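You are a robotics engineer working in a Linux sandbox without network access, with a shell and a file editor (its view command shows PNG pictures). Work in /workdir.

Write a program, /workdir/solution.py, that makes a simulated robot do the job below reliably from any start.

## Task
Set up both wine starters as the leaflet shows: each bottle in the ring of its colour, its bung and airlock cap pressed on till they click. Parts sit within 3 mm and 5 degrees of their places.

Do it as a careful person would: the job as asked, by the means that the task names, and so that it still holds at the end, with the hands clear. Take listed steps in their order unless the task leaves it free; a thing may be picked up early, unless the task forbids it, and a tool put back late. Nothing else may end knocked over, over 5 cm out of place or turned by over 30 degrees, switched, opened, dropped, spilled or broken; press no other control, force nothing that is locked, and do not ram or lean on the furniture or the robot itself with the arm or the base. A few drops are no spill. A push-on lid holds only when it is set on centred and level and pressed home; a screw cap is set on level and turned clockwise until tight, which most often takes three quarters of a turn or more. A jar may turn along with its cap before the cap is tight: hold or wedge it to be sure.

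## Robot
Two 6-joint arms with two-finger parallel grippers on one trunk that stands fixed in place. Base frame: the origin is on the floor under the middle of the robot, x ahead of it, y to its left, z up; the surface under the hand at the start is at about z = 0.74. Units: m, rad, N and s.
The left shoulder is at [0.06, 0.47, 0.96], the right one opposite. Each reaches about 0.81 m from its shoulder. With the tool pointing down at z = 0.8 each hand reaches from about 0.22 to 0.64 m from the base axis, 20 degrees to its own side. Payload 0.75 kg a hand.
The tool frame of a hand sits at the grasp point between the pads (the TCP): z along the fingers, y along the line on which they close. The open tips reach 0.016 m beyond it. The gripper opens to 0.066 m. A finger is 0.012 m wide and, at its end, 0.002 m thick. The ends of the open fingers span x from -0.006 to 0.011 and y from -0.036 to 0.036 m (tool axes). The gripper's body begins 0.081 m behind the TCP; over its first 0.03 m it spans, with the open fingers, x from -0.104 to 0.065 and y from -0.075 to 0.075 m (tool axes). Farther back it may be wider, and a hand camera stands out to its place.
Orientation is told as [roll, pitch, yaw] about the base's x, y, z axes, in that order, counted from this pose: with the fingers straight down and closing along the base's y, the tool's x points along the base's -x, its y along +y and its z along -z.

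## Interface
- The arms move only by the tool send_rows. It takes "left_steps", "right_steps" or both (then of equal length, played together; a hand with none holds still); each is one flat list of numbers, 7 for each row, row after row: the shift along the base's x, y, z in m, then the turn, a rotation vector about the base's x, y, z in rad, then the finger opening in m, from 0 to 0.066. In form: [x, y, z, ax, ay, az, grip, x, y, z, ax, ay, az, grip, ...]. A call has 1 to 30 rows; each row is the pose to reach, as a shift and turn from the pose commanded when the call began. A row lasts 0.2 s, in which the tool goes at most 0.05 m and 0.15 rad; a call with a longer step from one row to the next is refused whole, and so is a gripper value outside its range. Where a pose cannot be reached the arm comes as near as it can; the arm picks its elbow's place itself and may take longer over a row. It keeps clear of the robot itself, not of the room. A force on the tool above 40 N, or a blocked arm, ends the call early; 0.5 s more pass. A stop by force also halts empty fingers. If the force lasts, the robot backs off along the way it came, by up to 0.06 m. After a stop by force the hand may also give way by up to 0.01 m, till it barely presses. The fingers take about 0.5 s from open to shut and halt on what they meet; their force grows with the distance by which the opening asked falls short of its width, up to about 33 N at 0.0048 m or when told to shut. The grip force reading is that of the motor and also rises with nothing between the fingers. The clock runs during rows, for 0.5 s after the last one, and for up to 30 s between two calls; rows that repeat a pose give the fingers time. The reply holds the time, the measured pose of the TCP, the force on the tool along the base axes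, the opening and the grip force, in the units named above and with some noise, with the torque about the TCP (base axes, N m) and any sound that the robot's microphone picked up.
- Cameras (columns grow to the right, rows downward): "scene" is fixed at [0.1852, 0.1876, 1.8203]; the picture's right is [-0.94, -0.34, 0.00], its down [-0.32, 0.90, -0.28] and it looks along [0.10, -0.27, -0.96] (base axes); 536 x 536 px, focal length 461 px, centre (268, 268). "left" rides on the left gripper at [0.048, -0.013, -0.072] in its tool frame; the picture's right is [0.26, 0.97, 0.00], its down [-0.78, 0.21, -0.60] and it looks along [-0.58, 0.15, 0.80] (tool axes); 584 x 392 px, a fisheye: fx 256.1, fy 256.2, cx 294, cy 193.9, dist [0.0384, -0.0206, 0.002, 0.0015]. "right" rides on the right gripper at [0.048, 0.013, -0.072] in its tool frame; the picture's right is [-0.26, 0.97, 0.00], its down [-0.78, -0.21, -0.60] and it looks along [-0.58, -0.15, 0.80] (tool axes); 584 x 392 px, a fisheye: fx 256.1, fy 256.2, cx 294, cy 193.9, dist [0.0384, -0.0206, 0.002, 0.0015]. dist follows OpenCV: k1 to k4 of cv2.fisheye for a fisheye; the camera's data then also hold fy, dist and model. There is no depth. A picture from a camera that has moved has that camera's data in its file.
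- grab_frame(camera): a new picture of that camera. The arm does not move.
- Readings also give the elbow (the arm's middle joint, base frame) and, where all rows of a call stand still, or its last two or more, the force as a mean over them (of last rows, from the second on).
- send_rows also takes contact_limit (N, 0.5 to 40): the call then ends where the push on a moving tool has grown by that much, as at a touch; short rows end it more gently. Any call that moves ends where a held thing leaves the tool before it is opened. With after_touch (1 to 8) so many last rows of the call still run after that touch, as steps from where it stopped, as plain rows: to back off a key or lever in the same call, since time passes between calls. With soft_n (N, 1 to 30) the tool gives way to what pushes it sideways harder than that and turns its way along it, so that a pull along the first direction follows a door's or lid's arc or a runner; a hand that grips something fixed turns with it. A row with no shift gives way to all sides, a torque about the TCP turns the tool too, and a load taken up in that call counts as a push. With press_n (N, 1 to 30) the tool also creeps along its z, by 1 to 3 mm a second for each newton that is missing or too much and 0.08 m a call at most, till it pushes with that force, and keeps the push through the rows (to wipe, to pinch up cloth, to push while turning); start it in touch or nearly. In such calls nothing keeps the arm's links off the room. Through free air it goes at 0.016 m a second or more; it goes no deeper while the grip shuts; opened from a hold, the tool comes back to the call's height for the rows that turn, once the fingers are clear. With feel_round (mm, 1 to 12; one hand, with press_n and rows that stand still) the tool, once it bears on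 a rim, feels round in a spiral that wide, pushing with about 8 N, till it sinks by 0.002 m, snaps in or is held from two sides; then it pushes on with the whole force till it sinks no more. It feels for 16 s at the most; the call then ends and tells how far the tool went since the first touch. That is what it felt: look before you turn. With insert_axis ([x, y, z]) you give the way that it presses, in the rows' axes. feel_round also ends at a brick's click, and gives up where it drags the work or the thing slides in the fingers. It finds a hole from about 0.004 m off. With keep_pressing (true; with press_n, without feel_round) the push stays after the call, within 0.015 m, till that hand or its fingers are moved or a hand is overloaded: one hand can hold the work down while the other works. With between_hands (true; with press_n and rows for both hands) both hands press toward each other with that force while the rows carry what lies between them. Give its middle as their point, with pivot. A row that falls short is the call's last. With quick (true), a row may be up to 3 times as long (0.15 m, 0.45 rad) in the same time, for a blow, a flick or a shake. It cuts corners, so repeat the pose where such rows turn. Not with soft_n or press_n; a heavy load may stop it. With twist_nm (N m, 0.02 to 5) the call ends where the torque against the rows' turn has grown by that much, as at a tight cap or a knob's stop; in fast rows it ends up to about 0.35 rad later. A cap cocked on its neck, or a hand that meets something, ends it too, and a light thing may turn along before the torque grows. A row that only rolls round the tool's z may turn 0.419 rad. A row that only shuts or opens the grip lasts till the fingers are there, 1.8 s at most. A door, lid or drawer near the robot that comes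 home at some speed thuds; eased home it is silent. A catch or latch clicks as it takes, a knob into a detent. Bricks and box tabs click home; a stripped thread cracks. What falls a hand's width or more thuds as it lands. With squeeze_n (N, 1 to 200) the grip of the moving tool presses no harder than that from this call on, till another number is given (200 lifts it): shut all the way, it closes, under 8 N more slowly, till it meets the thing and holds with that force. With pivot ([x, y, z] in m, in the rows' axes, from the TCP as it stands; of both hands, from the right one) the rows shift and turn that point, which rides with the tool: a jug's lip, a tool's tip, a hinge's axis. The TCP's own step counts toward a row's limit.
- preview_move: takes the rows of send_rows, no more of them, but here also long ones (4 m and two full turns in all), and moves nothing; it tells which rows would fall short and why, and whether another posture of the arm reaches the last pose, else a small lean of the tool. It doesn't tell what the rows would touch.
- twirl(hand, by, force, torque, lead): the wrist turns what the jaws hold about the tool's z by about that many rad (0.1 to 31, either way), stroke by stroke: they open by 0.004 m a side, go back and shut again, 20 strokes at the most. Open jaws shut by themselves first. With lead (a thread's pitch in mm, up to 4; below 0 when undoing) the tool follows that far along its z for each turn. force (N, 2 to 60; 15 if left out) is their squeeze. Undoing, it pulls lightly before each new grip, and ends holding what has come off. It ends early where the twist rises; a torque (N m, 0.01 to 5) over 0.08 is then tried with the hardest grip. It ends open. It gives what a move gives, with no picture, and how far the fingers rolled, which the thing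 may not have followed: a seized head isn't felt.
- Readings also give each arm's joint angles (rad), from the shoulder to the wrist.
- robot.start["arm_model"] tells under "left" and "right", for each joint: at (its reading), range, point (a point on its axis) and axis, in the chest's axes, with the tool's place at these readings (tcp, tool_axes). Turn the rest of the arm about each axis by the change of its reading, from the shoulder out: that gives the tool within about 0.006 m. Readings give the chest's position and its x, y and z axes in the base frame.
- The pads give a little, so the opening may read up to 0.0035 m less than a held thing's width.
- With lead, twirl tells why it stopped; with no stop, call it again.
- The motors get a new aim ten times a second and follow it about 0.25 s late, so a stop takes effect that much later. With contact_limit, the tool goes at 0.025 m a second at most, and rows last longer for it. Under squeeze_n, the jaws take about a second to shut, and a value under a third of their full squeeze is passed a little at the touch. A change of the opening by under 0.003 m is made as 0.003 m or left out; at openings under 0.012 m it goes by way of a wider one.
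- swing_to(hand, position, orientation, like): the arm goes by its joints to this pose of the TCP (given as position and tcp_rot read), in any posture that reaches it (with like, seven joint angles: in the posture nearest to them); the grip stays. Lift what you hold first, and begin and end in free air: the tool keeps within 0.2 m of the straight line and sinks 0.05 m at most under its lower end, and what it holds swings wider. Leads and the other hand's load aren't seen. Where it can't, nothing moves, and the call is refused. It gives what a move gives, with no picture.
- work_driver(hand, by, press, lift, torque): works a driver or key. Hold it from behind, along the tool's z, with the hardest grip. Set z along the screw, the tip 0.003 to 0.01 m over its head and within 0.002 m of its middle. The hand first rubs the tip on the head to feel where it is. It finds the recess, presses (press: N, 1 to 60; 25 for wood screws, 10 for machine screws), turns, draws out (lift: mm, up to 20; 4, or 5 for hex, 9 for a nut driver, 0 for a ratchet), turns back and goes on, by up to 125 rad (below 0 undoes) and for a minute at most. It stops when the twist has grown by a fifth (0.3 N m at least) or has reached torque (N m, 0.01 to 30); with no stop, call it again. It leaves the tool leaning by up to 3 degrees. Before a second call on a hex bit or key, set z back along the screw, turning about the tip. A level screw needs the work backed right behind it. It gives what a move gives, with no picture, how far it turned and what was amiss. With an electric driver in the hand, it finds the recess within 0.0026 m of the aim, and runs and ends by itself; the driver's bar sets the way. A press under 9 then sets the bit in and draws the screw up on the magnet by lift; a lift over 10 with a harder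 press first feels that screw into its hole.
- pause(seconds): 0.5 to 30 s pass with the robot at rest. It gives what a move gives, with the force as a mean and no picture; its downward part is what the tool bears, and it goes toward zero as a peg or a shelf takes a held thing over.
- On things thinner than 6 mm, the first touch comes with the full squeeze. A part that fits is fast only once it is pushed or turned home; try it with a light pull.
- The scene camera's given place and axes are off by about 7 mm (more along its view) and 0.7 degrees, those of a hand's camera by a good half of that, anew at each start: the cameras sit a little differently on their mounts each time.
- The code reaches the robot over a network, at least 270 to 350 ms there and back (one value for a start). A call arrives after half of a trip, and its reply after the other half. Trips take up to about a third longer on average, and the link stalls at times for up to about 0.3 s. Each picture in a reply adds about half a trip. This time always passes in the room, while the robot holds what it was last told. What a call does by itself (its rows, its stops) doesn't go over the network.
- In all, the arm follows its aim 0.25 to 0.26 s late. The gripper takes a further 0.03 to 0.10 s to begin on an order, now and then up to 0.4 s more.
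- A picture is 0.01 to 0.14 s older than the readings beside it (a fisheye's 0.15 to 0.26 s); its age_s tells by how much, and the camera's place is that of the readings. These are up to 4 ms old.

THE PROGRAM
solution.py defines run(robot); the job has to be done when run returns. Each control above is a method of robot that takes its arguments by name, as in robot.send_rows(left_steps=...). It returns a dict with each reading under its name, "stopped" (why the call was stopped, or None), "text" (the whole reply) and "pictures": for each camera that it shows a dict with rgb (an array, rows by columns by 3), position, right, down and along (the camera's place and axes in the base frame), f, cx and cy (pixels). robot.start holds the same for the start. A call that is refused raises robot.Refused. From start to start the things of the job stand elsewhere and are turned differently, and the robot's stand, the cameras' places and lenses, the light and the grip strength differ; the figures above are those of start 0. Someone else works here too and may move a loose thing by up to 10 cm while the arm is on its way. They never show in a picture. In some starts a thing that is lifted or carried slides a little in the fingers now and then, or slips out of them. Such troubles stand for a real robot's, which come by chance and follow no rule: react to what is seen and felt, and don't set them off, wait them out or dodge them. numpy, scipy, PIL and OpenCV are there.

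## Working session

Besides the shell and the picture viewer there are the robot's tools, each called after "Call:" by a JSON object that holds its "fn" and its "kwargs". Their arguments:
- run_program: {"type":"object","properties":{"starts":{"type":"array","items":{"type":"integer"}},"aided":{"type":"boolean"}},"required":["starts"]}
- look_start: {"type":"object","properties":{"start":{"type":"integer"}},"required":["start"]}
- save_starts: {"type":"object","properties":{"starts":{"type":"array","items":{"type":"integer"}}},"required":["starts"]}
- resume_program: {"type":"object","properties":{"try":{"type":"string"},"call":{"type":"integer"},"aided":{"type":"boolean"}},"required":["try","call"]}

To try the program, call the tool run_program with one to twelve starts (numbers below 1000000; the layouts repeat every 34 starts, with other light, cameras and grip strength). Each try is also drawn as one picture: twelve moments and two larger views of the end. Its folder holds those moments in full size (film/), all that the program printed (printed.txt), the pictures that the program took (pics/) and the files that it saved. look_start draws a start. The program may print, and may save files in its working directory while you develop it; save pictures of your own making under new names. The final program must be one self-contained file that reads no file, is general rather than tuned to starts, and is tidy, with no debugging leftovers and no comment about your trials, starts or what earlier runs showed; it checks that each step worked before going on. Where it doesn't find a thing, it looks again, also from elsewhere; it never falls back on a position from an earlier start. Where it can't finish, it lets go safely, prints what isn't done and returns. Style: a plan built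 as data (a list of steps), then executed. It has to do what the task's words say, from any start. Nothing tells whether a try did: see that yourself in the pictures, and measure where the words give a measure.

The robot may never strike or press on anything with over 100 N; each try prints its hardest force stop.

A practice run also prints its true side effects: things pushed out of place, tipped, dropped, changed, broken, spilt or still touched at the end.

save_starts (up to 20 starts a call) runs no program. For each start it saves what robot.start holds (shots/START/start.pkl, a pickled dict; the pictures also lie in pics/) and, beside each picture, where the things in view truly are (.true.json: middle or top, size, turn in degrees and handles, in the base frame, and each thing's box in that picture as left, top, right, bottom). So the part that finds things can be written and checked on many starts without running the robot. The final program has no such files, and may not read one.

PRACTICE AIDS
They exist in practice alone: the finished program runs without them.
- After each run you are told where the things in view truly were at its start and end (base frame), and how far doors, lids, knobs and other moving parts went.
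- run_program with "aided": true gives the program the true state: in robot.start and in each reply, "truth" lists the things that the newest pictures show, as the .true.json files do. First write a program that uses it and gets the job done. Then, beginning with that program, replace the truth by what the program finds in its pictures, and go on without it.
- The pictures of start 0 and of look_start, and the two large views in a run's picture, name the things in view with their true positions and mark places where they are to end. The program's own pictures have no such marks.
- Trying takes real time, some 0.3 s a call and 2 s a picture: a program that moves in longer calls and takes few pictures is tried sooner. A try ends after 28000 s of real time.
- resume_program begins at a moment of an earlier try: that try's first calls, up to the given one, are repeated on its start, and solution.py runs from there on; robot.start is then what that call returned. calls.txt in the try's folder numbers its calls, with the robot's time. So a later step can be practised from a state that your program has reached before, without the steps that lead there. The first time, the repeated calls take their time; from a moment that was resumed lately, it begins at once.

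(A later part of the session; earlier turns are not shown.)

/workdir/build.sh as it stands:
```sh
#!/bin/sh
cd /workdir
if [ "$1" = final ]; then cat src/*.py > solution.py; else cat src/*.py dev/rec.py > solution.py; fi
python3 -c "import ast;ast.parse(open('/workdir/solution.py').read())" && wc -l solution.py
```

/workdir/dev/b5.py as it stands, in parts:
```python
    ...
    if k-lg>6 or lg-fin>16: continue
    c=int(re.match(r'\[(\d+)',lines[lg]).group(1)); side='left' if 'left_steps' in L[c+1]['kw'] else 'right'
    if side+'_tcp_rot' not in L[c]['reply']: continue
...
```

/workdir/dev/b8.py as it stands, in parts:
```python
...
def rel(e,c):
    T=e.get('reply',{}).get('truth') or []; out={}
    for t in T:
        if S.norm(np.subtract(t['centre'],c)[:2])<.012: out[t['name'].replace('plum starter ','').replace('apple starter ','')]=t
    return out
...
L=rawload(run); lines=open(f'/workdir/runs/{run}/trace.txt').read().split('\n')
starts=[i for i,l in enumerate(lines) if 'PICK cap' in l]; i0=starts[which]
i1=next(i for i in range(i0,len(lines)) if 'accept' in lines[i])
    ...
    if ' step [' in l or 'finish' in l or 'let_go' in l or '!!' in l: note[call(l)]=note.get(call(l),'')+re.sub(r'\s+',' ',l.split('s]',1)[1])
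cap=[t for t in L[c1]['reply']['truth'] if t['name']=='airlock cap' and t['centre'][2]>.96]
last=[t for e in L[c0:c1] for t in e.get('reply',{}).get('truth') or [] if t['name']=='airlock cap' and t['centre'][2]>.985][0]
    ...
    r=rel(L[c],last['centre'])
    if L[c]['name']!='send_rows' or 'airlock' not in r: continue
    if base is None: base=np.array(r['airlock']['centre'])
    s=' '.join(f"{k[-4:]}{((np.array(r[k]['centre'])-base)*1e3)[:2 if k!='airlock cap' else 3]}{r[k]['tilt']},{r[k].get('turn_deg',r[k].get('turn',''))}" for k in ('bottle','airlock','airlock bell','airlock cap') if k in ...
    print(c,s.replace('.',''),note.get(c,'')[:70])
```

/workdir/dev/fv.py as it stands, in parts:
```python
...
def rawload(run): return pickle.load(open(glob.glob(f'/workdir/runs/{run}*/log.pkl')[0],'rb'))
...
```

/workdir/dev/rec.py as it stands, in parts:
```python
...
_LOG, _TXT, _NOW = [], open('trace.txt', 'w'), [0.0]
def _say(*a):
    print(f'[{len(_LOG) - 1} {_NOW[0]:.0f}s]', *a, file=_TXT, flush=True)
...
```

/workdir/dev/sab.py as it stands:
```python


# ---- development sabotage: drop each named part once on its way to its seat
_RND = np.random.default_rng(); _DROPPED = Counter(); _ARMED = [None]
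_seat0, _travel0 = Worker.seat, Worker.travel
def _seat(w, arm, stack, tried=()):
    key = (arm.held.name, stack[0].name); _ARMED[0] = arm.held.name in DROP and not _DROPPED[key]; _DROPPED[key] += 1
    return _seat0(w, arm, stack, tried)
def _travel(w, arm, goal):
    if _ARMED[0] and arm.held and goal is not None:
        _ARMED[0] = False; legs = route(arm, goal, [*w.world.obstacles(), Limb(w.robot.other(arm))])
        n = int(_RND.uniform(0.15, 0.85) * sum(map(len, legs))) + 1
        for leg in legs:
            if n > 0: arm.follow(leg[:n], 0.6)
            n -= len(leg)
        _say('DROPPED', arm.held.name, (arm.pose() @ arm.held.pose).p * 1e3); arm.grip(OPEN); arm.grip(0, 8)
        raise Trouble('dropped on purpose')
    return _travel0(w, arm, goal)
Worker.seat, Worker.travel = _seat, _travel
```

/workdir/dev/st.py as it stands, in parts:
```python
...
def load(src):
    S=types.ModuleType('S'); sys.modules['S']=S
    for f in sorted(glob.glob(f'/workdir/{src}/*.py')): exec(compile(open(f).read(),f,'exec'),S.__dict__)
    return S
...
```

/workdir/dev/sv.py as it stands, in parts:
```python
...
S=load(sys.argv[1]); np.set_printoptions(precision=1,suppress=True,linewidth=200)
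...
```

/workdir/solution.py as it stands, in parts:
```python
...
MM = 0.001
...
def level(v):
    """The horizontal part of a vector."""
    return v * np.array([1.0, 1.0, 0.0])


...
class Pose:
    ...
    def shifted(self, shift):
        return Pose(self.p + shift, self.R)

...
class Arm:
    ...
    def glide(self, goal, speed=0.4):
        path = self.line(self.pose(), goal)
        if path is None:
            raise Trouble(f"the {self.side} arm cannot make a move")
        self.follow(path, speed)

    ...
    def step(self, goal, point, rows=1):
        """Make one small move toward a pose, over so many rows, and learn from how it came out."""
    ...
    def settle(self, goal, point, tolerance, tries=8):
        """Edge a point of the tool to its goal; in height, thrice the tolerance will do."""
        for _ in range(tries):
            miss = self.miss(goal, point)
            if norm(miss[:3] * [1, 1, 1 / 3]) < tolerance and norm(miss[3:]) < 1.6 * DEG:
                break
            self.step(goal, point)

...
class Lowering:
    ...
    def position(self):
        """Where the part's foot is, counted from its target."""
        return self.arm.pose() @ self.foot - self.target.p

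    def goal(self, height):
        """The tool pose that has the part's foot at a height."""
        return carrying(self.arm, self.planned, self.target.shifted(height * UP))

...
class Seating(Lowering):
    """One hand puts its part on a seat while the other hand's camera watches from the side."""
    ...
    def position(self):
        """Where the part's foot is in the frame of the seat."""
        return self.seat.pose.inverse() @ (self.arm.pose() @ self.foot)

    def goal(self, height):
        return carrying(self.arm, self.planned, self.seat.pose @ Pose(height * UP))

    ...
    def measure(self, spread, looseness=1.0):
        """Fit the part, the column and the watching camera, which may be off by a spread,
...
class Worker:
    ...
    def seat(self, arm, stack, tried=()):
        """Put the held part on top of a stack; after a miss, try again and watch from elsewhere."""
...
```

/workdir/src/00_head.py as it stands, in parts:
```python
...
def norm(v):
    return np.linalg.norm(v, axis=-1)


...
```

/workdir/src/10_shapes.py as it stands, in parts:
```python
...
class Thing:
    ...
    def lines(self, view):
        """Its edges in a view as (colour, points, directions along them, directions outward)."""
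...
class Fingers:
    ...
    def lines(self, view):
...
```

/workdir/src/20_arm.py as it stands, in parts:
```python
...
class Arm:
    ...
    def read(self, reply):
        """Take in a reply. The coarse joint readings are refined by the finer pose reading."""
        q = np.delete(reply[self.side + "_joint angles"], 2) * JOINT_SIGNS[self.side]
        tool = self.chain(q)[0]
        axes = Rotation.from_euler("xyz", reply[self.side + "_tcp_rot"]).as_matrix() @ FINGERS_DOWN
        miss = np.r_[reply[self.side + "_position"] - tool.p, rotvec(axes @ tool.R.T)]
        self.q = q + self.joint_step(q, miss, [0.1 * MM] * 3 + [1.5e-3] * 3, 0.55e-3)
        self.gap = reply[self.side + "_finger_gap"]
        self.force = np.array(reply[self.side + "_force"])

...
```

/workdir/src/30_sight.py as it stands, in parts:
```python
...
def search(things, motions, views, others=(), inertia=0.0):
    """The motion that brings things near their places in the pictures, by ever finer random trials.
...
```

```bash
cd /workdir/dev; cat > b9.py <<'E'
from fv import *
import re,pickle,os
def rel(e,c):
    T=e.get('reply',{}).get('truth') or []; out={}
    for t in T:
        if S.norm(np.subtract(t['centre'],c)[:2])<.012: out[t['name'].replace('plum starter ','').replace('apple starter ','')]=t
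    return out
call=lambda l:int(re.match(r'\[(\d+)',l).group(1))
OUT=[]
for f in sorted(sum((glob.glob(f'/workdir/runs/{p}*/trace.txt') for p in sys.argv[1:]),[])):
    run=f.split('/')[-2]; lines=open(f).read().split('\n')
    starts=[i for i,l in enumerate(lines) if 'PICK cap' in l]
    if not starts: continue
    L=rawload(run)
    for i0 in starts:
        i1=next((i for i in range(i0+1,len(lines)) if 'accept' in lines[i] or 'PICK' in lines[i]),None)
        if i1 is None or 'accept' not in lines[i1]: continue
        ie=next((i for i in range(i0,i1) if ' enter' in lines[i]),None)
        if ie is None: continue
        c0,c1=call(lines[ie]),call(lines[i1])
        est={}
        for l in lines[ie:i1]:
            m=re.search(r' step \[(.*?)\] ang(\S+) load (\S+) fz (\S+)',l)
            if m: est[call(l)]=np.r_[np.array(m.group(1).split(),float),float(m.group(2)),float(m.group(3))]
        caps=[t for e in L[c0:c1] for t in e.get('reply',{}).get('truth') or [] if t['name']=='airlock cap' and t['centre'][2]>.985]
        if not caps: continue
        seq=[]
        for c in range(c0,c1+1):
            r=rel(L[c],caps[0]['centre'])
            if L[c]['name']=='send_rows' and all(k in r for k in ('airlock','airlock bell','airlock cap')):
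                seq.append(dict(c=c,est=est.get(c),side='left' if 'left_steps' in L[c]['kw'] else 'right',**{n:np.array(r[k]['centre'])*1e3 for n,k in (('air','airlock'),('bell','airlock bell'),('cap','airlock cap'))},
                    captilt=r['airlock cap']['tilt'],airtilt=r['airlock']['tilt'],belltilt=r['airlock bell']['tilt'],
                    pos=np.array(L[c]['reply'][('left' if 'left_steps' in L[c]['kw'] else 'right')+'_position'])*1e3))
        if len(seq)>5: OUT.append((run,seq))
pickle.dump(OUT,open('caps.pkl','wb')); print(len(OUT))
E
python3 b9.py 029 031 032 033 034 035 036
cat > b10.py <<'E'
import pickle,numpy as np
np.set_printoptions(precision=2,suppress=True,linewidth=200)
D=pickle.load(open('caps.pkl','rb')); N=np.linalg.norm
# per-step bell shifts by cap height
rows=[]
for run,seq in D:
    a0=seq[0]['air']
    for p,q in zip(seq,seq[1:]):
        h0,h1=(p['cap']-p['air'])[2]+33,(q['cap']-q['air'])[2]+33
        rows.append((h0,h1,*((q['bell']-q['air'])-(p['bell']-p['air']))[:2],*(p['cap']-a0)[:2],*(q['cap']-a0)[:2],*(q['bell']-p['bell'])[:2],*(q['air']-p['air'])[:2]))
R=np.array(rows).round(1)
for nm,m in (('above',R[:,1]>79),('enter',(R[:,0]>=78)&(R[:,1]<78)&(R[:,1]>72)),('inside',(R[:,0]<78)&(R[:,1]>72)),('to72',(R[:,0]>72)&(R[:,1]==72)),('land',(R[:,0]>71)&(R[:,1]<=71)),('press',(R[:,0]<=71)&(R[:,0]>=70)&(R[:,1]>=70)),('snap',(R[:,0]>=70)&(R[:,0]<=71)&(R[:,1]<70)),('after',R[:,0]<70)):
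    r=R[m]; d=r[:,2:4]
    print(nm,len(r),'rms rel',np.sqrt((d**2).sum(1).mean()).round(2),'n>=2',(N(d,axis=1)>=2).sum(),'rms bell',np.sqrt((r[:,8:10]**2).sum(1).mean()).round(2),'rms air',np.sqrt((r[:,10:12]**2).sum(1).mean()).round(2),
      'slope on cap before/after',((d*r[:,4:6]).sum()/(r[:,4:6]**2).sum()).round(2),((d*r[:,6:8]).sum()/(r[:,6:8]**2).sum()).round(2))
T=np.array([np.r_[(s[0]['bell']-s[0]['air'])[:2],(s[-1]['bell']-s[-1]['air'])[:2]] for _,s in D])
print('first rms',np.sqrt((T[:,:2]**2).sum(1).mean()),'last',np.sqrt((T[:,2:]**2).sum(1).mean()),'shift',np.sqrt(((T[:,2:]-T[:,:2])**2).sum(1).mean()),'mean first',T[:,:2].mean(0),'mean last',T[:,2:].mean(0))
print(np.unique(N(T[:,2:],axis=1).round(1),return_counts=True)); print(np.unique(N(T[:,:2],axis=1).round(1),return_counts=True))
print('slope shift on first',((T[:,2:]-T[:,:2])*T[:,:2]).sum()/(T[:,:2]**2).sum())
E
python3 b10.py
```

```text
111
above 424 rms rel 0.0 n>=2 0 rms bell 0.0 rms air 0.0 slope on cap before/after 0.0 0.0
enter 109 rms rel 0.29 n>=2 0 rms bell 0.21 rms air 0.27 slope on cap before/after -0.05 -0.04
inside 120 rms rel 0.54 n>=2 0 rms bell 0.51 rms air 0.32 slope on cap before/after -0.04 -0.02
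to72 40 rms rel 0.59 n>=2 0 rms bell 0.63 rms air 0.39 slope on cap before/after -0.04 0.02
land 113 rms rel 0.78 n>=2 3 rms bell 0.8 rms air 0.55 slope on cap before/after 0.02 0.06
press 604 rms rel 0.68 n>=2 2 rms bell 0.6 rms air 0.51 slope on cap before/after -0.03 0.02
snap 119 rms rel 0.67 n>=2 0 rms bell 0.63 rms air 0.59 slope on cap before/after -0.13 -0.12
after 278 rms rel 0.56 n>=2 0 rms bell 0.45 rms air 0.48 slope on cap before/after 0.05 0.0
first rms 1.5939073186796466 last 1.7553008520140019 shift 1.0738496883424389 mean first [ 0.62 -0.35] mean last [ 0.58 -0.36]
(array([0. , 1. , 1.4, 2. , 2.2, 2.8, 3. , 3.2, 3.6]), array([ 8, 40, 23,  9, 17,  2,  4,  7,  1]))
(array([0. , 1. , 1.4, 2. , 2.2, 2.8, 3.2]), array([11, 38, 33,  6, 14,  3,  6]))
slope shift on first -0.12056737588652482
```

```bash
cd /workdir/dev; cat > b11.py <<'E'
import pickle,numpy as np
np.set_printoptions(precision=1,suppress=True,linewidth=220)
D=pickle.load(open('caps.pkl','rb')); N=np.linalg.norm
F=[]
for run,seq in D:
    rel=np.array([(s['bell']-s['air'])[:2] for s in seq]); h=np.array([(s['cap']-s['air'])[2]+33 for s in seq]).round()
    k=np.argmax(h<=71); tail=rel[min(k+1,len(rel)-1):].mean(0); d=tail-rel[0]
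    a0=seq[0]['air']; off=np.array([(s['cap']-a0)[:2] for s in seq])
    ins=[i for i in range(len(seq)) if h[i]<78 and i<=k]
    est=[s['est'] for s in seq[:k+1] if s['est'] is not None]
    F.append((N(d),run,seq[0]['side'][0],rel[0],d,[ (int(h[i]),*off[i].round().astype(int).tolist()) for i in ins],np.array([e[:3] for e in est[-2:]]).ravel(),seq[k]['captilt'],seq[0]['airtilt']))
F.sort(key=lambda f:-f[0])
for f in F[:16]+F[-10:]: print('%.1f'%f[0],*f[1:])
print(np.array([f[0] for f in F]).round(1))
E
python3 b11.py
```

```text
2.1 034_start46 r [ 1. -1.] [1.  1.9] [(74, 1, -2), (74, 1, 0), (70, 0, 0)] [-0.   0.3 75.  -0.2  0.6 71.3] 1 2
2.1 032_start18 r [ 1. -1.] [-0.5 -2. ] [(77, -1, -1), (74, 1, -1), (73, 1, -1), (71, 0, 0)] [ 0.7 -0.2 73.1  0.2  0.7 70.4] 1 1
2.1 036_start71 r [-1.  1.] [0.5 2. ] [(76, 0, 0), (74, 0, 2), (73, 0, 2), (71, 0, 1)] [-0.2  0.8 74.   0.  -0.3 71.2] 1 1
2.0 036_start65 r [ 1. -1.] [-1.  -1.8] [(76, 1, 1), (73, 2, 0), (72, 2, 0), (70, 2, 0)] [ 1.3  0.4 73.8  0.8  0.5 71.6] 1 2
1.9 036_start64 r [ 0. -1.] [-0.8 -1.8] [(77, -1, 1), (75, -1, 0), (72, 0, 0), (71, 0, -1)] [-0.1 -0.4 75.2  0.1 -0.8 72.1] 1 1
1.9 035_start50 r [ 1. -2.] [-1.   1.6] [(75, 1, -2), (74, 1, -2), (71, 0, -1)] [ 0.8 -0.7 74.7 -0.5  0.6 70.9] 1 1
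1.7 032_start38 r [1. 1.] [0.8 1.5] [(76, -1, 1), (75, -1, 1), (70, 0, 0)] [-0.3  0.9 74.8  0.4  0.1 69.9] 1 1
1.6 031_start23 l [2. 0.] [ 0.7 -1.4] [(77, 0, -1), (75, 1, 0), (76, 2, -1), (71, 1, -1)] [ 1.4 -0.2 75.5 -0.2  0.2 71. ] 1 1
1.6 036_start73 l [-1. -1.] [ 1.6 -0.1] [(77, 0, -1), (73, 0, 1), (72, 0, 1), (70, 0, 0)] [ 0.3  1.3 73.5 -0.2  0.5 71. ] 1 1
1.5 036_start42 r [ 1. -1.] [0.4 1.5] [(74, 0, -1), (74, 0, -1), (72, 0, 0), (71, 0, 1)] [ 0.3  0.1 72.2  0.4  0.7 71.2] 0 1
1.4 035_start52 r [ 1. -1.] [-1. -1.] [(76, 0, 1), (70, 0, -1)] [-0.6  0.9 77.3 -0.2 -0.7 71.4] 0 1
1.3 031_start29 r [ 0. -1.] [-0.1 -1.3] [(76, 0, -2), (74, 1, 0), (74, 1, 0), (71, 1, 1)] [ 0.3  0.1 73.4  0.2  1.9 70.8] 2 2
1.3 035_start53 r [-1. -1.] [ 1.  -0.9] [(75, 1, 0), (72, 1, -1), (71, 1, -1)] [-0.  -0.1 75.7 -0.  -0.4 72.6] 2 1
1.3 035_start53 r [0. 0.] [-0.2  1.2] [(77, 0, -1), (75, 0, 0), (72, 0, 1), (72, 0, 1), (70, 1, 0)] [-0.1  0.7 73.   0.4  0.3 71.1] 0 0
1.2 032_start41 l [ 1. -1.] [1.2 0. ] [(77, 0, -2), (74, 0, -1), (74, 1, -1), (71, 1, 0)] [-0.6 -0.1 74.3  0.1  0.1 72.3] 3 1
1.2 033_start54 r [1. 2.] [-1.   0.7] [(76, 1, -2), (73, 1, -1), (72, 1, -1), (70, 1, -1)] [-0.4  0.1 73.6 -0.2  0.2 70.4] 1 1
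0.1 034_start48 r [-1. -3.] [ 0.  -0.1] [(75, 0, -1), (72, 0, -1), (71, -1, -1)] [-0.1 -0.6 76.1 -0.6 -0.  72.7] 2 2
0.1 035_start62 r [ 0. -1.] [0.1 0. ] [(74, 0, 0), (72, -1, 0), (71, -1, 0)] [-0.3 -0.5 75.6 -0.9 -0.  73.2] 1 1
0.1 035_start60 r [1. 0.] [ 0.  -0.1] [(77, 0, 0), (75, 0, 0), (71, -1, 0)] [-0.3 -0.5 75.8 -1.1 -0.9 71.7] 1 0
0.1 036_start67 l [0. 1.] [ 0.  -0.1] [(76, 0, 0), (73, -1, 1), (72, -1, 1), (71, 0, 0)] [-0.5  0.  73.2  0.  -0.2 71. ] 1 0
0.0 029_start8 r [2. 1.] [0. 0.] [(75, 1, 1), (74, 1, 1), (70, 2, 0)] [-0.1  0.4 74.   1.  -0.5 70.6] 2 1
0.0 033_start56 r [ 0. -1.] [0. 0.] [(75, 0, -1), (73, 1, 0), (72, 1, 0), (70, 0, 0)] [ 0.6 -0.2 73.1 -0.1  0.4 70.5] 1 0
0.0 034_start36 r [-1.  0.] [0. 0.] [(77, 0, 1), (72, -1, 0), (71, -1, 0)] [ 0.5  0.5 77.1 -0.3 -0.3 72.3] 1 1
0.0 034_start44 r [-1. -1.] [0. 0.] [(77, -1, -1), (73, 0, 0), (73, 0, 0), (71, 0, -1)] [ 0.4  0.3 73.4 -0.3 -0.9 71. ] 1 0
0.0 035_start58 l [ 1. -1.] [0. 0.] [(77, 1, -1), (73, 1, -1), (72, 0, -1), (70, 0, -1)] [ 0.   0.1 73.8 -0.5  0.2 70.9] 1 1
0.0 036_start64 r [ 0. -1.] [0. 0.] [(77, 1, 0), (74, 1, 0), (73, 1, 0), (71, 1, 0)] [ 0.3  0.3 73.9 -0.   0.6 70.9] 1 1
[2.1 2.1 2.1 2.  1.9 1.9 1.7 1.6 1.6 1.5 1.4 1.3 1.3 1.3 1.2 1.2 1.2 1.2 1.2 1.1 1.1 1.1 1.1 1.1 1.1 1.  1.  1.  1.  1.  1.  1.  1.  1.  1.  0.9 0.9 0.9 0.9 0.8 0.8 0.8 0.8 0.8 0.8 0.7 0.7 0.7 0.7 0.7 0.6 0.6 0.6 0.6
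 0.6 0.6 0.6 0.6 0.6 0.6 0.5 0.5 0.5 0.5 0.5 0.5 0.5 0.5 0.5 0.4 0.4 0.4 0.4 0.4 0.4 0.4 0.4 0.4 0.4 0.4 0.4 0.4 0.3 0.3 0.3 0.3 0.3 0.3 0.3 0.2 0.2 0.2 0.2 0.2 0.2 0.2 0.2 0.2 0.1 0.1 0.1 0.1 0.1 0.1 0.1 0.  0.  0.
 0.  0.  0. ]
```

```bash
cd /workdir; cat sab.sh; cat > dev/exp1.py <<'E'


# ---- experiment: what shifts the bell while the cap goes on
_enter = Seating.enter
def _state(s, tag):
    T = {}
    for t in _LOG[-1]['reply'].get('truth') or []:
        if norm(level(np.array(t['centre']) - s.seat.middle)) < .014: T[t['name'].split()[-1]] = t
    if not all(k in T for k in ('airlock', 'bell', 'cap')): _say('EXP', tag, 'none'); return
    a = np.array(T['airlock']['centre']) * 1e3
    if not hasattr(s, 'a0'): s.a0 = a
    f = lambda k: ' '.join('%d' % round(v) for v in np.array(T[k]['centre']) * 1e3 - s.a0)
    _say('EXP', tag, '| est %.1f %.1f %.1f' % tuple(s.position() * 1e3), '| cap', f('cap'), '| air', f('airlock'), T['airlock']['tilt'], '| bell', f('bell'), T['bell']['tilt'], T['bell']['yaw'], '| fz %.0f' % s.arm.force[2])
def _exp(s):
    if s.name != 'cap': return _enter(s)
    arm, rim = s.arm, s.fitting.rim
    s.measure(5 * MM); arm.glide(s.goal(rim + 13 * MM), 0.25); s.measure(2 * MM)
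    arm.settle(s.goal(rim + 4 * MM), s.foot, 0.9 * MM); s.measure(1.5 * MM); arm.settle(s.goal(rim + 3 * MM), s.foot, 0.5 * MM)
    _state(s, 'start')
    def to(x, y, z, rows=6, n=1, tag=''):
        for _ in range(n):
            arm.step(s.goal(z * MM).shifted(np.array([x, y, 0]) * MM), s.foot, rows); _state(s, f'{tag} {x:.1f} {y:.1f} {z:.1f}')
    for z in (78, 76, 75): to(0, 0, z, tag='in')
    for d in ((0, 1), (0, -1), (1, 0), (-1, 0)):
        for r in (0.7, 1.4, 2.1, 2.8, 1.4, 0, 0): to(d[0] * r, d[1] * r, 75, tag='side')
    for rep in range(3):
        for z in (74, 73, 72.3, 71.6, 71, 70.5, 70.5, 72, 73.5, 75): to(0, 0, z, tag='slow')
    for rep in range(4):
        to(0, 0, 70.5, tag='fast'); to(0, 0, 75, n=2, tag='up')
    to(0, 0, 73)
Seating.enter = _exp
E
cat src/*.py dev/rec.py dev/exp1.py > solution.py
```

```text
#!/bin/sh
cd /workdir; ./build.sh; cat dev/sab.py >> solution.py; printf '%s\n' "$@" >> solution.py
```

Call:
{"fn": "run_program", "kwargs": {"starts": [71,64], "aided": true}}

```text
start 71: the program ran to its end; ended at 1622 s after 808 calls; force stops 0; side effects: none; picture: runs/037_start71/film.png
truly, at the start (base frame, m): bottle board middle [0.566, -0.005, 0.756], turned 88.0 degrees; plum starter bottle middle [0.696, 0.212, 0.819], turned 163.0 degrees; airlock middle [0.343, -0.149, 0.779], turned -41.0 degrees; airlock bell middle [0.663, -0.309, 0.755], turned 75.0 degrees; apple starter bottle middle [0.561, 0.22, 0.819], turned 157.0 degrees; airlock middle [0.362, -0.38, 0.779], turned 124.0 degrees; airlock bell middle [0.459, -0.313, 0.755], turned -145.0 degrees; bored bung middle [0.441, 0.269, 0.754], turned -127.0 degrees; airlock cap middle [0.458, -0.38, 0.746], turned -146.0 degrees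; bored bung middle [0.368, 0.081, 0.754], turned 21.0 degrees; airlock cap middle [0.355, -0.027, 0.746], turned -166.0 degrees; drilled block middle [0.585, -0.275, 0.754], turned -90.0 degrees
truly, at the end (base frame, m): bottle board middle [0.566, -0.005, 0.756], turned 88.0 degrees; plum starter bottle middle [0.56, -0.075, 0.833], turned 155.0 degrees; airlock middle [0.565, 0.065, 0.94], turned -11.0 degrees; airlock bell middle [0.568, 0.064, 0.951], turned -75.0 degrees; apple starter bottle middle [0.565, 0.066, 0.833], turned 148.0 degrees; airlock middle [0.561, -0.075, 0.94], turned 34.0 degrees; airlock bell middle [0.563, -0.074, 0.951], turned 127.0 degrees; bored bung middle [0.565, 0.066, 0.911], turned -4.0 degrees; airlock cap middle [0.561, -0.075, 0.976], turned 116.0 degrees; bored bung middle [0.56, -0.075, 0.91], turned -30.0 degrees; airlock cap middle [0.566, 0.065, 0.976], turned -96.0 degrees
Both wine starters are set up.

start 64: the program ran to its end; ended at 1442 s after 753 calls; force stops 0; side effects: none; picture: runs/037_start64/film.png
truly, at the start (base frame, m): bottle board middle [0.315, -0.075, 0.756], turned 1.0 degrees; plum starter bottle middle [0.366, 0.333, 0.819], turned 17.0 degrees; airlock middle [0.277, -0.181, 0.779], turned 84.0 degrees; airlock bell middle [0.298, -0.346, 0.755], turned 92.0 degrees; apple starter bottle middle [0.231, 0.214, 0.819], turned 12.0 degrees; airlock middle [0.365, -0.251, 0.779], turned 148.0 degrees; airlock bell middle [0.503, -0.131, 0.755], turned -37.0 degrees; bored bung middle [0.323, 0.032, 0.754], turned 22.0 degrees; airlock cap middle [0.225, -0.26, 0.746], turned -120.0 degrees; bored bung middle [0.366, 0.169, 0.754], turned -103.0 degrees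; airlock cap middle [0.356, -0.399, 0.746], turned 178.0 degrees; drilled block middle [0.435, -0.275, 0.754], turned -90.0 degrees; starters leaflet middle [0.683, 0.031, 0.873], turned -86.0 degrees
truly, at the end (base frame, m): bottle board middle [0.316, -0.075, 0.756], turned 1.0 degrees; plum starter bottle middle [0.247, -0.072, 0.833], turned -32.0 degrees; airlock middle [0.386, -0.071, 0.94], turned -19.0 degrees; airlock bell middle [0.248, -0.069, 0.951], turned 29.0 degrees; apple starter bottle middle [0.386, -0.071, 0.833], turned -45.0 degrees; airlock middle [0.247, -0.071, 0.94], turned 56.0 degrees; airlock bell middle [0.386, -0.073, 0.951], turned -95.0 degrees; bored bung middle [0.247, -0.072, 0.91], turned 51.0 degrees; airlock cap middle [0.386, -0.071, 0.976], turned 140.0 degrees; bored bung middle [0.386, -0.071, 0.91], turned 118.0 degrees; airlock cap middle [0.247, -0.071, 0.976], turned 116.0 degrees; drilled block middle [0.435, -0.275, 0.754], turned -90.0 degrees
Both wine starters are set up.
```

```bash
cd /workdir; grep EXP runs/037_start71/trace.txt | sed 's/.*EXP //' | head -76 | cut -c1-110
```

```text
start | est -0.1 -0.0 80.7 | cap 0 1 47 | air 0 0 0 1 | bell 0 2 11 1 124.0 | fz 4
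in 0.0 0.0 78.0 | est -0.2 0.5 78.1 | cap 0 2 44 | air 0 0 0 1 | bell 0 2 11 1 124.0 | fz 3
in 0.0 0.0 76.0 | est 0.8 -1.2 76.3 | cap 1 0 43 | air 0 0 0 1 | bell 0 2 11 1 124.0 | fz 4
in 0.0 0.0 75.0 | est -0.3 0.2 74.4 | cap 0 1 40 | air -1 0 0 1 | bell 0 2 11 1 124.0 | fz 2
side 0.0 0.7 75.0 | est 0.7 1.2 75.7 | cap 1 2 42 | air 0 1 1 2 | bell 1 2 11 2 124.0 | fz 1
side 0.0 1.4 75.0 | est 0.3 1.1 73.7 | cap 0 2 40 | air 0 1 1 2 | bell 1 2 12 2 124.0 | fz 2
side 0.0 2.1 75.0 | est -0.1 2.7 75.9 | cap 0 4 42 | air -1 1 1 3 | bell 0 3 12 3 124.0 | fz -3
side 0.0 2.8 75.0 | est -0.7 3.2 75.1 | cap -1 4 41 | air -1 2 1 3 | bell 0 3 12 3 124.0 | fz 0
side 0.0 1.4 75.0 | est 0.8 -0.4 73.0 | cap 1 1 39 | air 0 1 0 1 | bell 1 1 11 2 124.0 | fz 0
side 0.0 0.0 75.0 | est -0.6 0.1 73.7 | cap -1 1 40 | air 0 1 0 1 | bell 1 1 11 1 124.0 | fz -1
side 0.0 0.0 75.0 | est -0.4 0.5 77.0 | cap 0 2 43 | air 0 1 0 1 | bell 1 1 11 1 124.0 | fz -6
side 0.0 -0.7 75.0 | est 0.3 -0.6 75.7 | cap 0 0 42 | air 0 1 0 1 | bell 1 1 11 1 124.0 | fz 1
side 0.0 -1.4 75.0 | est -0.8 -1.9 73.8 | cap -1 -1 40 | air -1 0 1 1 | bell 0 0 12 1 124.0 | fz -1
side 0.0 -2.1 75.0 | est -0.4 -1.3 74.1 | cap -1 0 40 | air -1 0 0 0 | bell 1 1 11 0 124.0 | fz -4
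side 0.0 -2.8 75.0 | est 0.3 -2.3 74.7 | cap 0 -1 41 | air -1 0 1 1 | bell 1 1 12 1 124.0 | fz 1
side 0.0 -1.4 75.0 | est 0.0 -2.3 74.7 | cap 0 -1 41 | air -1 0 0 1 | bell 2 0 12 3 124.0 | fz -2
side 0.0 0.0 75.0 | est 0.2 0.7 77.0 | cap 0 2 43 | air -1 1 0 1 | bell 2 0 11 1 124.0 | fz -1
side 0.0 0.0 75.0 | est -0.1 0.1 74.6 | cap 0 1 41 | air -1 1 0 1 | bell 2 0 11 1 124.0 | fz 3
side 0.7 0.0 75.0 | est 0.6 0.4 76.9 | cap 0 2 43 | air -1 1 0 1 | bell 2 0 11 1 124.0 | fz -4
side 1.4 0.0 75.0 | est 1.8 1.4 77.7 | cap 2 2 44 | air 0 1 1 2 | bell 3 0 12 2 123.0 | fz 5
side 2.1 0.0 75.0 | est 1.3 -0.7 74.2 | cap 1 0 40 | air 0 0 0 1 | bell 2 -1 11 1 124.0 | fz 2
side 2.8 0.0 75.0 | est 3.0 -0.6 75.0 | cap 3 0 41 | air 0 0 1 3 | bell 3 -1 12 3 124.0 | fz -2
side 1.4 0.0 75.0 | est 1.2 -0.3 73.1 | cap 1 0 39 | air 0 0 1 2 | bell 3 0 11 2 123.0 | fz -1
side 0.0 0.0 75.0 | est 0.4 -0.7 73.7 | cap 0 0 40 | air -1 0 0 1 | bell 2 0 11 1 124.0 | fz -1
side 0.0 0.0 75.0 | est -0.5 0.7 74.6 | cap -1 2 41 | air -1 0 0 1 | bell 2 0 11 1 124.0 | fz -2
side -0.7 0.0 75.0 | est -0.5 -0.6 74.2 | cap -1 0 40 | air -1 0 0 0 | bell 2 -1 11 0 124.0 | fz -0
side -1.4 0.0 75.0 | est -0.9 -0.8 74.3 | cap -1 0 40 | air -1 0 0 0 | bell 2 -1 11 0 125.0 | fz -2
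side -2.1 0.0 75.0 | est -1.7 -0.5 75.2 | cap -2 0 41 | air -1 0 1 1 | bell 2 0 11 0 125.0 | fz -0
side -2.8 0.0 75.0 | est -2.5 -0.5 74.6 | cap -3 0 41 | air -2 0 1 1 | bell 1 0 12 1 125.0 | fz 1
side -1.4 0.0 75.0 | est -2.5 1.4 76.7 | cap -3 2 43 | air -2 1 1 2 | bell 1 1 12 2 125.0 | fz -2
side 0.0 0.0 75.0 | est 0.0 -0.4 77.0 | cap 0 0 43 | air -1 0 0 1 | bell 2 0 11 1 126.0 | fz -1
side 0.0 0.0 75.0 | est 0.9 0.2 77.2 | cap 1 1 43 | air -1 0 0 1 | bell 2 0 11 1 126.0 | fz 3
slow 0.0 0.0 74.0 | est -0.5 -0.6 73.1 | cap -1 0 39 | air -1 0 0 0 | bell 2 0 11 0 126.0 | fz 2
slow 0.0 0.0 73.0 | est 0.2 0.5 73.3 | cap 0 1 39 | air -1 0 0 1 | bell 2 0 11 1 126.0 | fz -2
slow 0.0 0.0 72.3 | est 0.8 1.0 73.2 | cap 0 2 39 | air -1 1 1 2 | bell 2 0 12 2 126.0 | fz 3
slow 0.0 0.0 71.6 | est 0.7 -0.1 73.2 | cap 0 1 39 | air -1 0 0 1 | bell 2 0 11 1 126.0 | fz 2
slow 0.0 0.0 71.0 | est -0.2 0.3 72.3 | cap 0 1 39 | air -1 0 0 1 | bell 2 0 11 1 126.0 | fz 5
slow 0.0 0.0 70.5 | est 0.3 -0.2 72.3 | cap 0 1 39 | air -1 0 0 1 | bell 2 0 11 1 126.0 | fz 4
slow 0.0 0.0 70.5 | est 0.7 0.0 72.3 | cap 0 1 39 | air -1 0 0 1 | bell 2 0 11 1 126.0 | fz 5
slow 0.0 0.0 72.0 | est -0.4 -0.0 72.3 | cap -1 1 39 | air -1 0 0 1 | bell 2 0 11 1 126.0 | fz 1
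slow 0.0 0.0 73.5 | est -0.7 -0.7 73.0 | cap -1 0 39 | air -1 0 0 0 | bell 2 0 11 0 126.0 | fz -4
slow 0.0 0.0 75.0 | est -0.6 0.2 74.3 | cap -1 1 40 | air -1 0 0 1 | bell 2 0 11 1 126.0 | fz 0
slow 0.0 0.0 74.0 | est 0.2 0.8 72.7 | cap 0 2 39 | air -1 1 0 1 | bell 2 0 11 1 126.0 | fz 0
slow 0.0 0.0 73.0 | est 0.5 0.9 72.6 | cap 0 2 39 | air -1 1 0 1 | bell 2 0 11 1 126.0 | fz 2
slow 0.0 0.0 72.3 | est -0.3 0.2 72.6 | cap -1 1 39 | air -1 1 0 1 | bell 2 0 11 1 126.0 | fz 4
slow 0.0 0.0 71.6 | est 0.4 0.1 72.5 | cap 0 1 39 | air -1 1 0 1 | bell 2 0 11 1 126.0 | fz 5
slow 0.0 0.0 71.0 | est 0.6 0.3 71.8 | cap 0 1 38 | air -1 1 0 1 | bell 2 0 11 1 126.0 | fz 7
slow 0.0 0.0 70.5 | est -0.1 0.2 72.0 | cap 0 1 38 | air -1 1 0 1 | bell 2 0 11 1 126.0 | fz 4
slow 0.0 0.0 70.5 | est 0.4 0.2 71.8 | cap 0 1 38 | air -1 1 0 1 | bell 2 0 11 1 126.0 | fz 7
slow 0.0 0.0 72.0 | est -0.6 -0.6 72.4 | cap -1 0 39 | air -1 0 0 1 | bell 2 0 11 1 126.0 | fz 2
slow 0.0 0.0 73.5 | est -0.5 -0.7 72.7 | cap -1 0 39 | air -1 0 0 1 | bell 1 0 11 1 127.0 | fz 1
slow 0.0 0.0 75.0 | est -1.2 -0.2 72.7 | cap -1 1 39 | air -1 0 0 0 | bell 1 0 11 0 127.0 | fz -2
slow 0.0 0.0 74.0 | est 0.1 -1.4 73.8 | cap 0 0 40 | air -1 0 0 1 | bell 1 0 11 1 127.0 | fz -1
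slow 0.0 0.0 73.0 | est 1.1 0.8 72.2 | cap 1 2 39 | air 0 1 1 2 | bell 3 1 11 2 127.0 | fz 2
slow 0.0 0.0 72.3 | est 0.7 0.4 72.2 | cap 0 1 39 | air -1 0 0 2 | bell 2 1 11 2 126.0 | fz 2
slow 0.0 0.0 71.6 | est 0.4 0.1 72.3 | cap 0 1 39 | air -1 0 0 1 | bell 2 1 11 1 126.0 | fz 2
slow 0.0 0.0 71.0 | est -0.0 0.1 71.8 | cap 0 1 38 | air -1 0 0 1 | bell 2 1 11 1 126.0 | fz 5
slow 0.0 0.0 70.5 | est 0.6 0.3 71.8 | cap 0 1 38 | air -1 1 0 1 | bell 2 1 11 1 126.0 | fz 7
slow 0.0 0.0 70.5 | est 0.4 0.5 71.6 | cap 0 1 38 | air -1 1 0 1 | bell 2 1 11 1 126.0 | fz 7
slow 0.0 0.0 72.0 | est -0.1 -0.7 72.0 | cap -1 0 38 | air -1 0 0 1 | bell 2 0 11 1 126.0 | fz -1
slow 0.0 0.0 73.5 | est -1.0 0.2 72.4 | cap -1 1 39 | air -1 0 0 1 | bell 2 0 11 1 126.0 | fz 1
slow 0.0 0.0 75.0 | est -1.3 -1.3 72.7 | cap -1 0 39 | air -2 0 0 0 | bell 1 0 11 0 126.0 | fz -4
fast 0.0 0.0 70.5 | est 0.9 0.0 71.7 | cap 1 1 38 | air -1 0 0 2 | bell 3 1 11 2 126.0 | fz 3
up 0.0 0.0 75.0 | est 0.4 0.5 72.1 | cap 0 1 38 | air -1 0 0 1 | bell 2 1 11 1 126.0 | fz 1
up 0.0 0.0 75.0 | est -0.0 -0.2 72.4 | cap 0 1 39 | air -1 0 0 1 | bell 2 0 11 1 126.0 | fz 1
fast 0.0 0.0 70.5 | est -0.1 -0.3 71.6 | cap 0 1 38 | air -1 0 0 1 | bell 2 0 11 1 126.0 | fz 3
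up 0.0 0.0 75.0 | est -0.6 -0.4 72.5 | cap -1 1 39 | air -1 0 0 1 | bell 2 0 11 1 126.0 | fz -2
up 0.0 0.0 75.0 | est 0.0 -0.2 73.2 | cap 0 1 40 | air -1 0 0 1 | bell 2 1 11 1 126.0 | fz -4
fast 0.0 0.0 70.5 | est 0.0 -0.5 71.9 | cap 0 0 38 | air -1 0 0 1 | bell 2 1 11 1 126.0 | fz 4
up 0.0 0.0 75.0 | est -0.3 -0.9 72.6 | cap -1 0 39 | air -1 0 0 0 | bell 2 1 11 0 127.0 | fz -3
up 0.0 0.0 75.0 | est 0.4 0.6 75.3 | cap 0 2 41 | air -1 0 0 1 | bell 2 1 11 1 127.0 | fz -2
fast 0.0 0.0 70.5 | est -0.9 -0.4 71.9 | cap -1 1 38 | air -1 0 0 1 | bell 1 1 11 1 126.0 | fz 3
up 0.0 0.0 75.0 | est -0.7 -0.6 73.1 | cap -1 1 39 | air -1 0 0 1 | bell 1 1 11 1 126.0 | fz -6
up 0.0 0.0 75.0 | est 0.1 0.3 74.4 | cap 0 1 41 | air -1 0 0 1 | bell 1 1 11 1 126.0 | fz -1
 0.0 0.0 73.0 | est -0.1 -0.1 72.0 | cap 0 1 38 | air -1 0 0 1 | bell 2 2 11 1 126.0 | fz 4
start | est -0.3 0.6 79.8 | cap 0 0 46 | air 0 0 0 1 | bell 0 -1 11 1 -74.0 | fz 1
```

```bash
cd /workdir/dev; cat st.py; echo ----; cat rp.py | head -50; echo ----; cat fv.py | head -40; ls
```

```text
"""state(srcdir, run, index): replay a recorded run up to a call and save the worker's state"""
import sys,pickle,glob,numpy as np,cv2,types
def load(src):
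    S=types.ModuleType('S'); sys.modules['S']=S
    for f in sorted(glob.glob(f'/workdir/{src}/*.py')): exec(compile(open(f).read(),f,'exec'),S.__dict__)
    return S
class End(BaseException): pass
class Replay:
    class Refused(Exception): pass
    def __init__(s,L,stop): s.L=L; s.i=0; s.start=L[0]['reply']; s.stop=stop
    def __getattr__(s,name):
        def call(**kw):
            s.i+=1
            if s.i>=min(len(s.L),s.stop): raise End()
            e=s.L[s.i]
            if e['name']!=name: print('diverged',s.i,name,e['name']); raise End()
            if 'refused' in e: raise s.Refused(e['refused'])
            r=dict(e['reply'])
            if r.get('pictures'): r['pictures']={c:dict(p,rgb=cv2.imdecode(p['rgb'],1)) for c,p in r['pictures'].items()}
            return r
        return call
if __name__=='__main__':
    S=load(sys.argv[1]); run=sys.argv[2]; stop=int(sys.argv[3])
    L=pickle.load(open(glob.glob(f'/workdir/runs/{run}/log.pkl')[0],'rb')); R=Replay(L,stop); S.TRIES=6; W=[]
    i0=S.Worker.__init__
    def init(w,c): i0(w,c); W.append(w)
    S.Worker.__init__=init
    try: S.run(R)
    except End: pass
    w=W[0]
    for a in w.arms: a.robot=None
    pickle.dump((w.arms,w.world),open(f'/workdir/dev/st_{run}_{stop}.pkl','wb')); print('saved',R.i)
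----
"""rp.py srcdir run: replay a recorded run and save the state before each measure"""
import sys,pickle,glob,numpy as np,cv2,types,copy
S=types.ModuleType('S'); sys.modules['S']=S
for f in sorted(glob.glob(f'/workdir/{sys.argv[1]}/*.py')): exec(compile(open(f).read(),f,'exec'),S.__dict__)
class End(BaseException): pass
class Replay:
    class Refused(Exception): pass
    def __init__(s,L): s.L=L; s.i=0; s.start=L[0]['reply']
    def __getattr__(s,name):
        def call(**kw):
            s.i+=1
            if s.i>=len(s.L): raise End()
            e=s.L[s.i]
            if e['name']!=name: print('diverged',s.i,name,e['name']); raise End()
            if 'refused' in e: raise s.Refused(e['refused'])
            r=dict(e['reply'])
            if r.get('pictures'): r['pictures']={c:dict(p,rgb=cv2.imdecode(p['rgb'],1)) for c,p in r['pictures'].items()}
            return r
        return call
pl=lambda t:(t.name,t.pose.p.copy(),t.pose.R.copy())
for run in sys.argv[2:]:
    L=pickle.load(open(glob.glob(f'/workdir/runs/{run}/log.pkl')[0],'rb')); R=Replay(L); OUT=[]; S.TRIES=6
    m0=S.Seating.measure; look0=S.Robot.look; last=[None]
    def look(r,*a):
        V=look0(r,*a); last[0]=[(L[R.i-len(V)+1+k]['reply']['pictures'][v.arm.side],v.pose.p.copy(),v.pose.R.copy(),[(b.pose.p,b.pose.R,b.faces) for b in v.fingers],v.arm.balance) for k,v in enumerate(V)]; return V
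    def measure(s,spread,*a):
        d=dict(run=run,spread=spread,more=a,held=pl(s.arm.held),things=[pl(t) for t in s.world.things],column=[s.world.things.index(t) for t in s.column],seat=s.world.things.index(s.seat),offset=(s.offset.p,s.offset.R),key=id(s))
        try: m0(s,spread,*a)
        finally:
            t=s.arm.pose(); d.update(tool=(t.p,t.R),views=last[0],index=R.i,truth=[t for e in L[R.i-1:R.i+1] for t in e['reply'].get('truth') or []]); OUT.append(d); KEEP.append(s)
    KEEP=[]; S.Seating.measure=measure; S.Robot.look=look
    try: S.run(R)
    except End: pass
    S.Seating.measure=m0; S.Robot.look=look0
    pickle.dump(OUT,open(f'/workdir/dev/m_{run}.pkl','wb')); print(run,len(OUT),R.i,len(L),flush=True)
----
"""fv.py run fit-numbers... : overlays of recorded fits"""
from lab import *
class A: pass
def rebuild(L,i):
    F=L[0]['fits'][i]; mk=lambda t:S.Thing(t[0],S.Pose(t[1],t[2])); T=list(map(mk,F['things'])); O=list(map(mk,F['others'])); V=[]
    for idx,p,R,fb,bal in F['views']:
        e=L[idx]; pic=e['reply']['pictures'][e['kw']['camera']]
        if pic['rgb'].ndim<3: pic['rgb']=cv2.imdecode(pic['rgb'],1)
        v=S.View.__new__(S.View); v.arm=A(); v.arm.balance=bal; v.focal=np.array([pic['f'],pic['fy']]); v.centre=np.array([pic['cx'],pic['cy']]); v.lens=np.r_[pic['dist'][::-1],1]
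        v.raw=pic['rgb']; v.rgb=cv2.GaussianBlur(np.asarray(pic['rgb'],np.float32)/255,(0,0),.7); v.pose=S.Pose(p,R); v.fingers=[S.Block(S.Pose(a,b),c) for a,b,c in fb]; v.truth=e['reply'].get('truth'); v.index=idx; V.append(v)
    return T,O,V
def rawload(run): return pickle.load(open(glob.glob(f'/workdir/runs/{run}*/log.pkl')[0],'rb'))
def tile(v,T,O,size=400,plain=False,zoom=1.):
    pts=np.vstack([t.pose@t.surface for t in T]); px=v.project(pts); ok=v.covers(px); 
    if ok.sum()>3: px=px[ok]
    c=(px.max(0)+px.min(0))/2; half=int(max((px.max(0)-px.min(0)).max()/2/zoom+12,25)); z=size/(2*half)
    ray=v.rays(c[None])[0]
    im=draw(v,[] if plain else T,O+T,z=z,crop=v.pose.p+.1*ray,half=half); im=cv2.resize(im,(size,size))
    if v.pose.R[2,1]>0: im=np.ascontiguousarray(im[::-1,::-1])
    return im
if __name__=='__main__':
    L=rawload(sys.argv[1]); ims=[]
    for a in sys.argv[2:]:
        plain='p' in a; top='t' in a; i=int(a.strip('pt')); T,O,V=rebuild(L,i)
        for v in V:
            im=tile(v,T,O,plain=plain) if not top else None
            if top:
                im=tile(v,T[:1],O+T[1:],plain=plain,zoom=.6) if plain else None
                if im is None:
                    pts=T[0].pose.p; half=int(np.clip(0.045/S.norm(pts-v.pose.p)*256,25,150)); im=cv2.resize(draw(v,T,O+T,z=200/half,crop=pts,half=half),(400,400))
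                    if v.pose.R[2,1]>0: im=np.ascontiguousarray(im[::-1,::-1])
            cv2.putText(im,f'{a} #{v.index}',(4,16),0,.55,(255,255,0),1); ims.append(im)
    n=4 if len(ims)>6 else min(3,len(ims)); ims+=[0*ims[0]]*(-len(ims)%n)
    cv2.imwrite('/workdir/v/m.png',np.vstack([np.hstack(ims[i:i+n]) for i in range(0,len(ims),n)]))
al.py
an1.py
an2.py
an3.py
arm1.py
b1.py
b10.py
b11.py
b2.py
b3.py
b4.py
b5.py
b6.py
b7.py
b8.py
b9.py
base0.py
c_012_start25.pkl
c_012_start3.pkl
c_013_start0.pkl
c_013_start20.pkl
c_013_start23.pkl
c_013_start29.pkl
c_013_start31.pkl
c_013_start6.pkl
c_013_start7.pkl
c_013_start8.pkl
cal1.py
cal2.py
cal2_007_start19_left.pkl
cal2_007_start19_right.pkl
cal2_007_start24_left.pkl
cal2_007_start24_right.pkl
cal2_007_start42_left.pkl
cal2_007_start42_right.pkl
cal3.py
cal_007_start19.pkl
cal_007_start24.pkl
cal_007_start42.pkl
caps.pkl
cl.py
dim.py
dims.py
dims2.py
dims3.py
drop.py
dyn1.py
dyn2.py
dyn3.py
dyn4.py
e1.py
e2.py
e3.py
e4.py
e5.py
e6.py
ed.py
exp1.py
fing.py
fr.py
fr2.py
ft.py
ft2.py
ft3.py
fv.py
fv2.py
inv.py
kin0.py
lab.py
lay.py
load.py
m_024_start11.pkl
m_024_start12.pkl
m_024_start13.pkl
m_024_start3.pkl
m_024_start4.pkl
m_024_start6.pkl
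m_024_start7.pkl
m_024_start9.pkl
m_027_start15.pkl
m_027_start17.pkl
m_027_start18.pkl
m_027_start20.pkl
m_027_start21.pkl
m_027_start23.pkl
m_027_start25.pkl
m_027_start32.pkl
m_033_start43.pkl
m_033_start45.pkl
m_033_start46.pkl
m_033_start49.pkl
m_033_start51.pkl
m_033_start54.pkl
m_033_start55.pkl
m_033_start56.pkl
me.py
me2.py
me3.py
me4.py
mont.py
mz.py
o1.txt
o2.txt
p1.py
p2.py
p3.py
peeks.pkl
pk.py
pk2.py
pk3.py
pk4.py
pk5.py
play.py
poses.py
q1.py
q2.py
q3.py
q4.py
q5.py
rec.py
rp.py
sab.py
sag.py
show.py
si.pkl
st.py
st_033_start46_519.pkl
sv.py
t1.py
t_survey.py
vis0.py
w2.py
w3.py
w_012_start25.pkl
w_012_start3.pkl
w_013_start0.pkl
w_013_start20.pkl
w_013_start23.pkl
w_013_start29.pkl
w_013_start31.pkl
w_013_start6.pkl
w_013_start7.pkl
w_013_start8.pkl
ww.pkl
ww.py
x1.py
x10.py
x11.py
x12.py
x13.py
x2.py
x3.py
x4.py
x5.py
x6.py
x7.py
x8.py
x9.py
zoom.py
```

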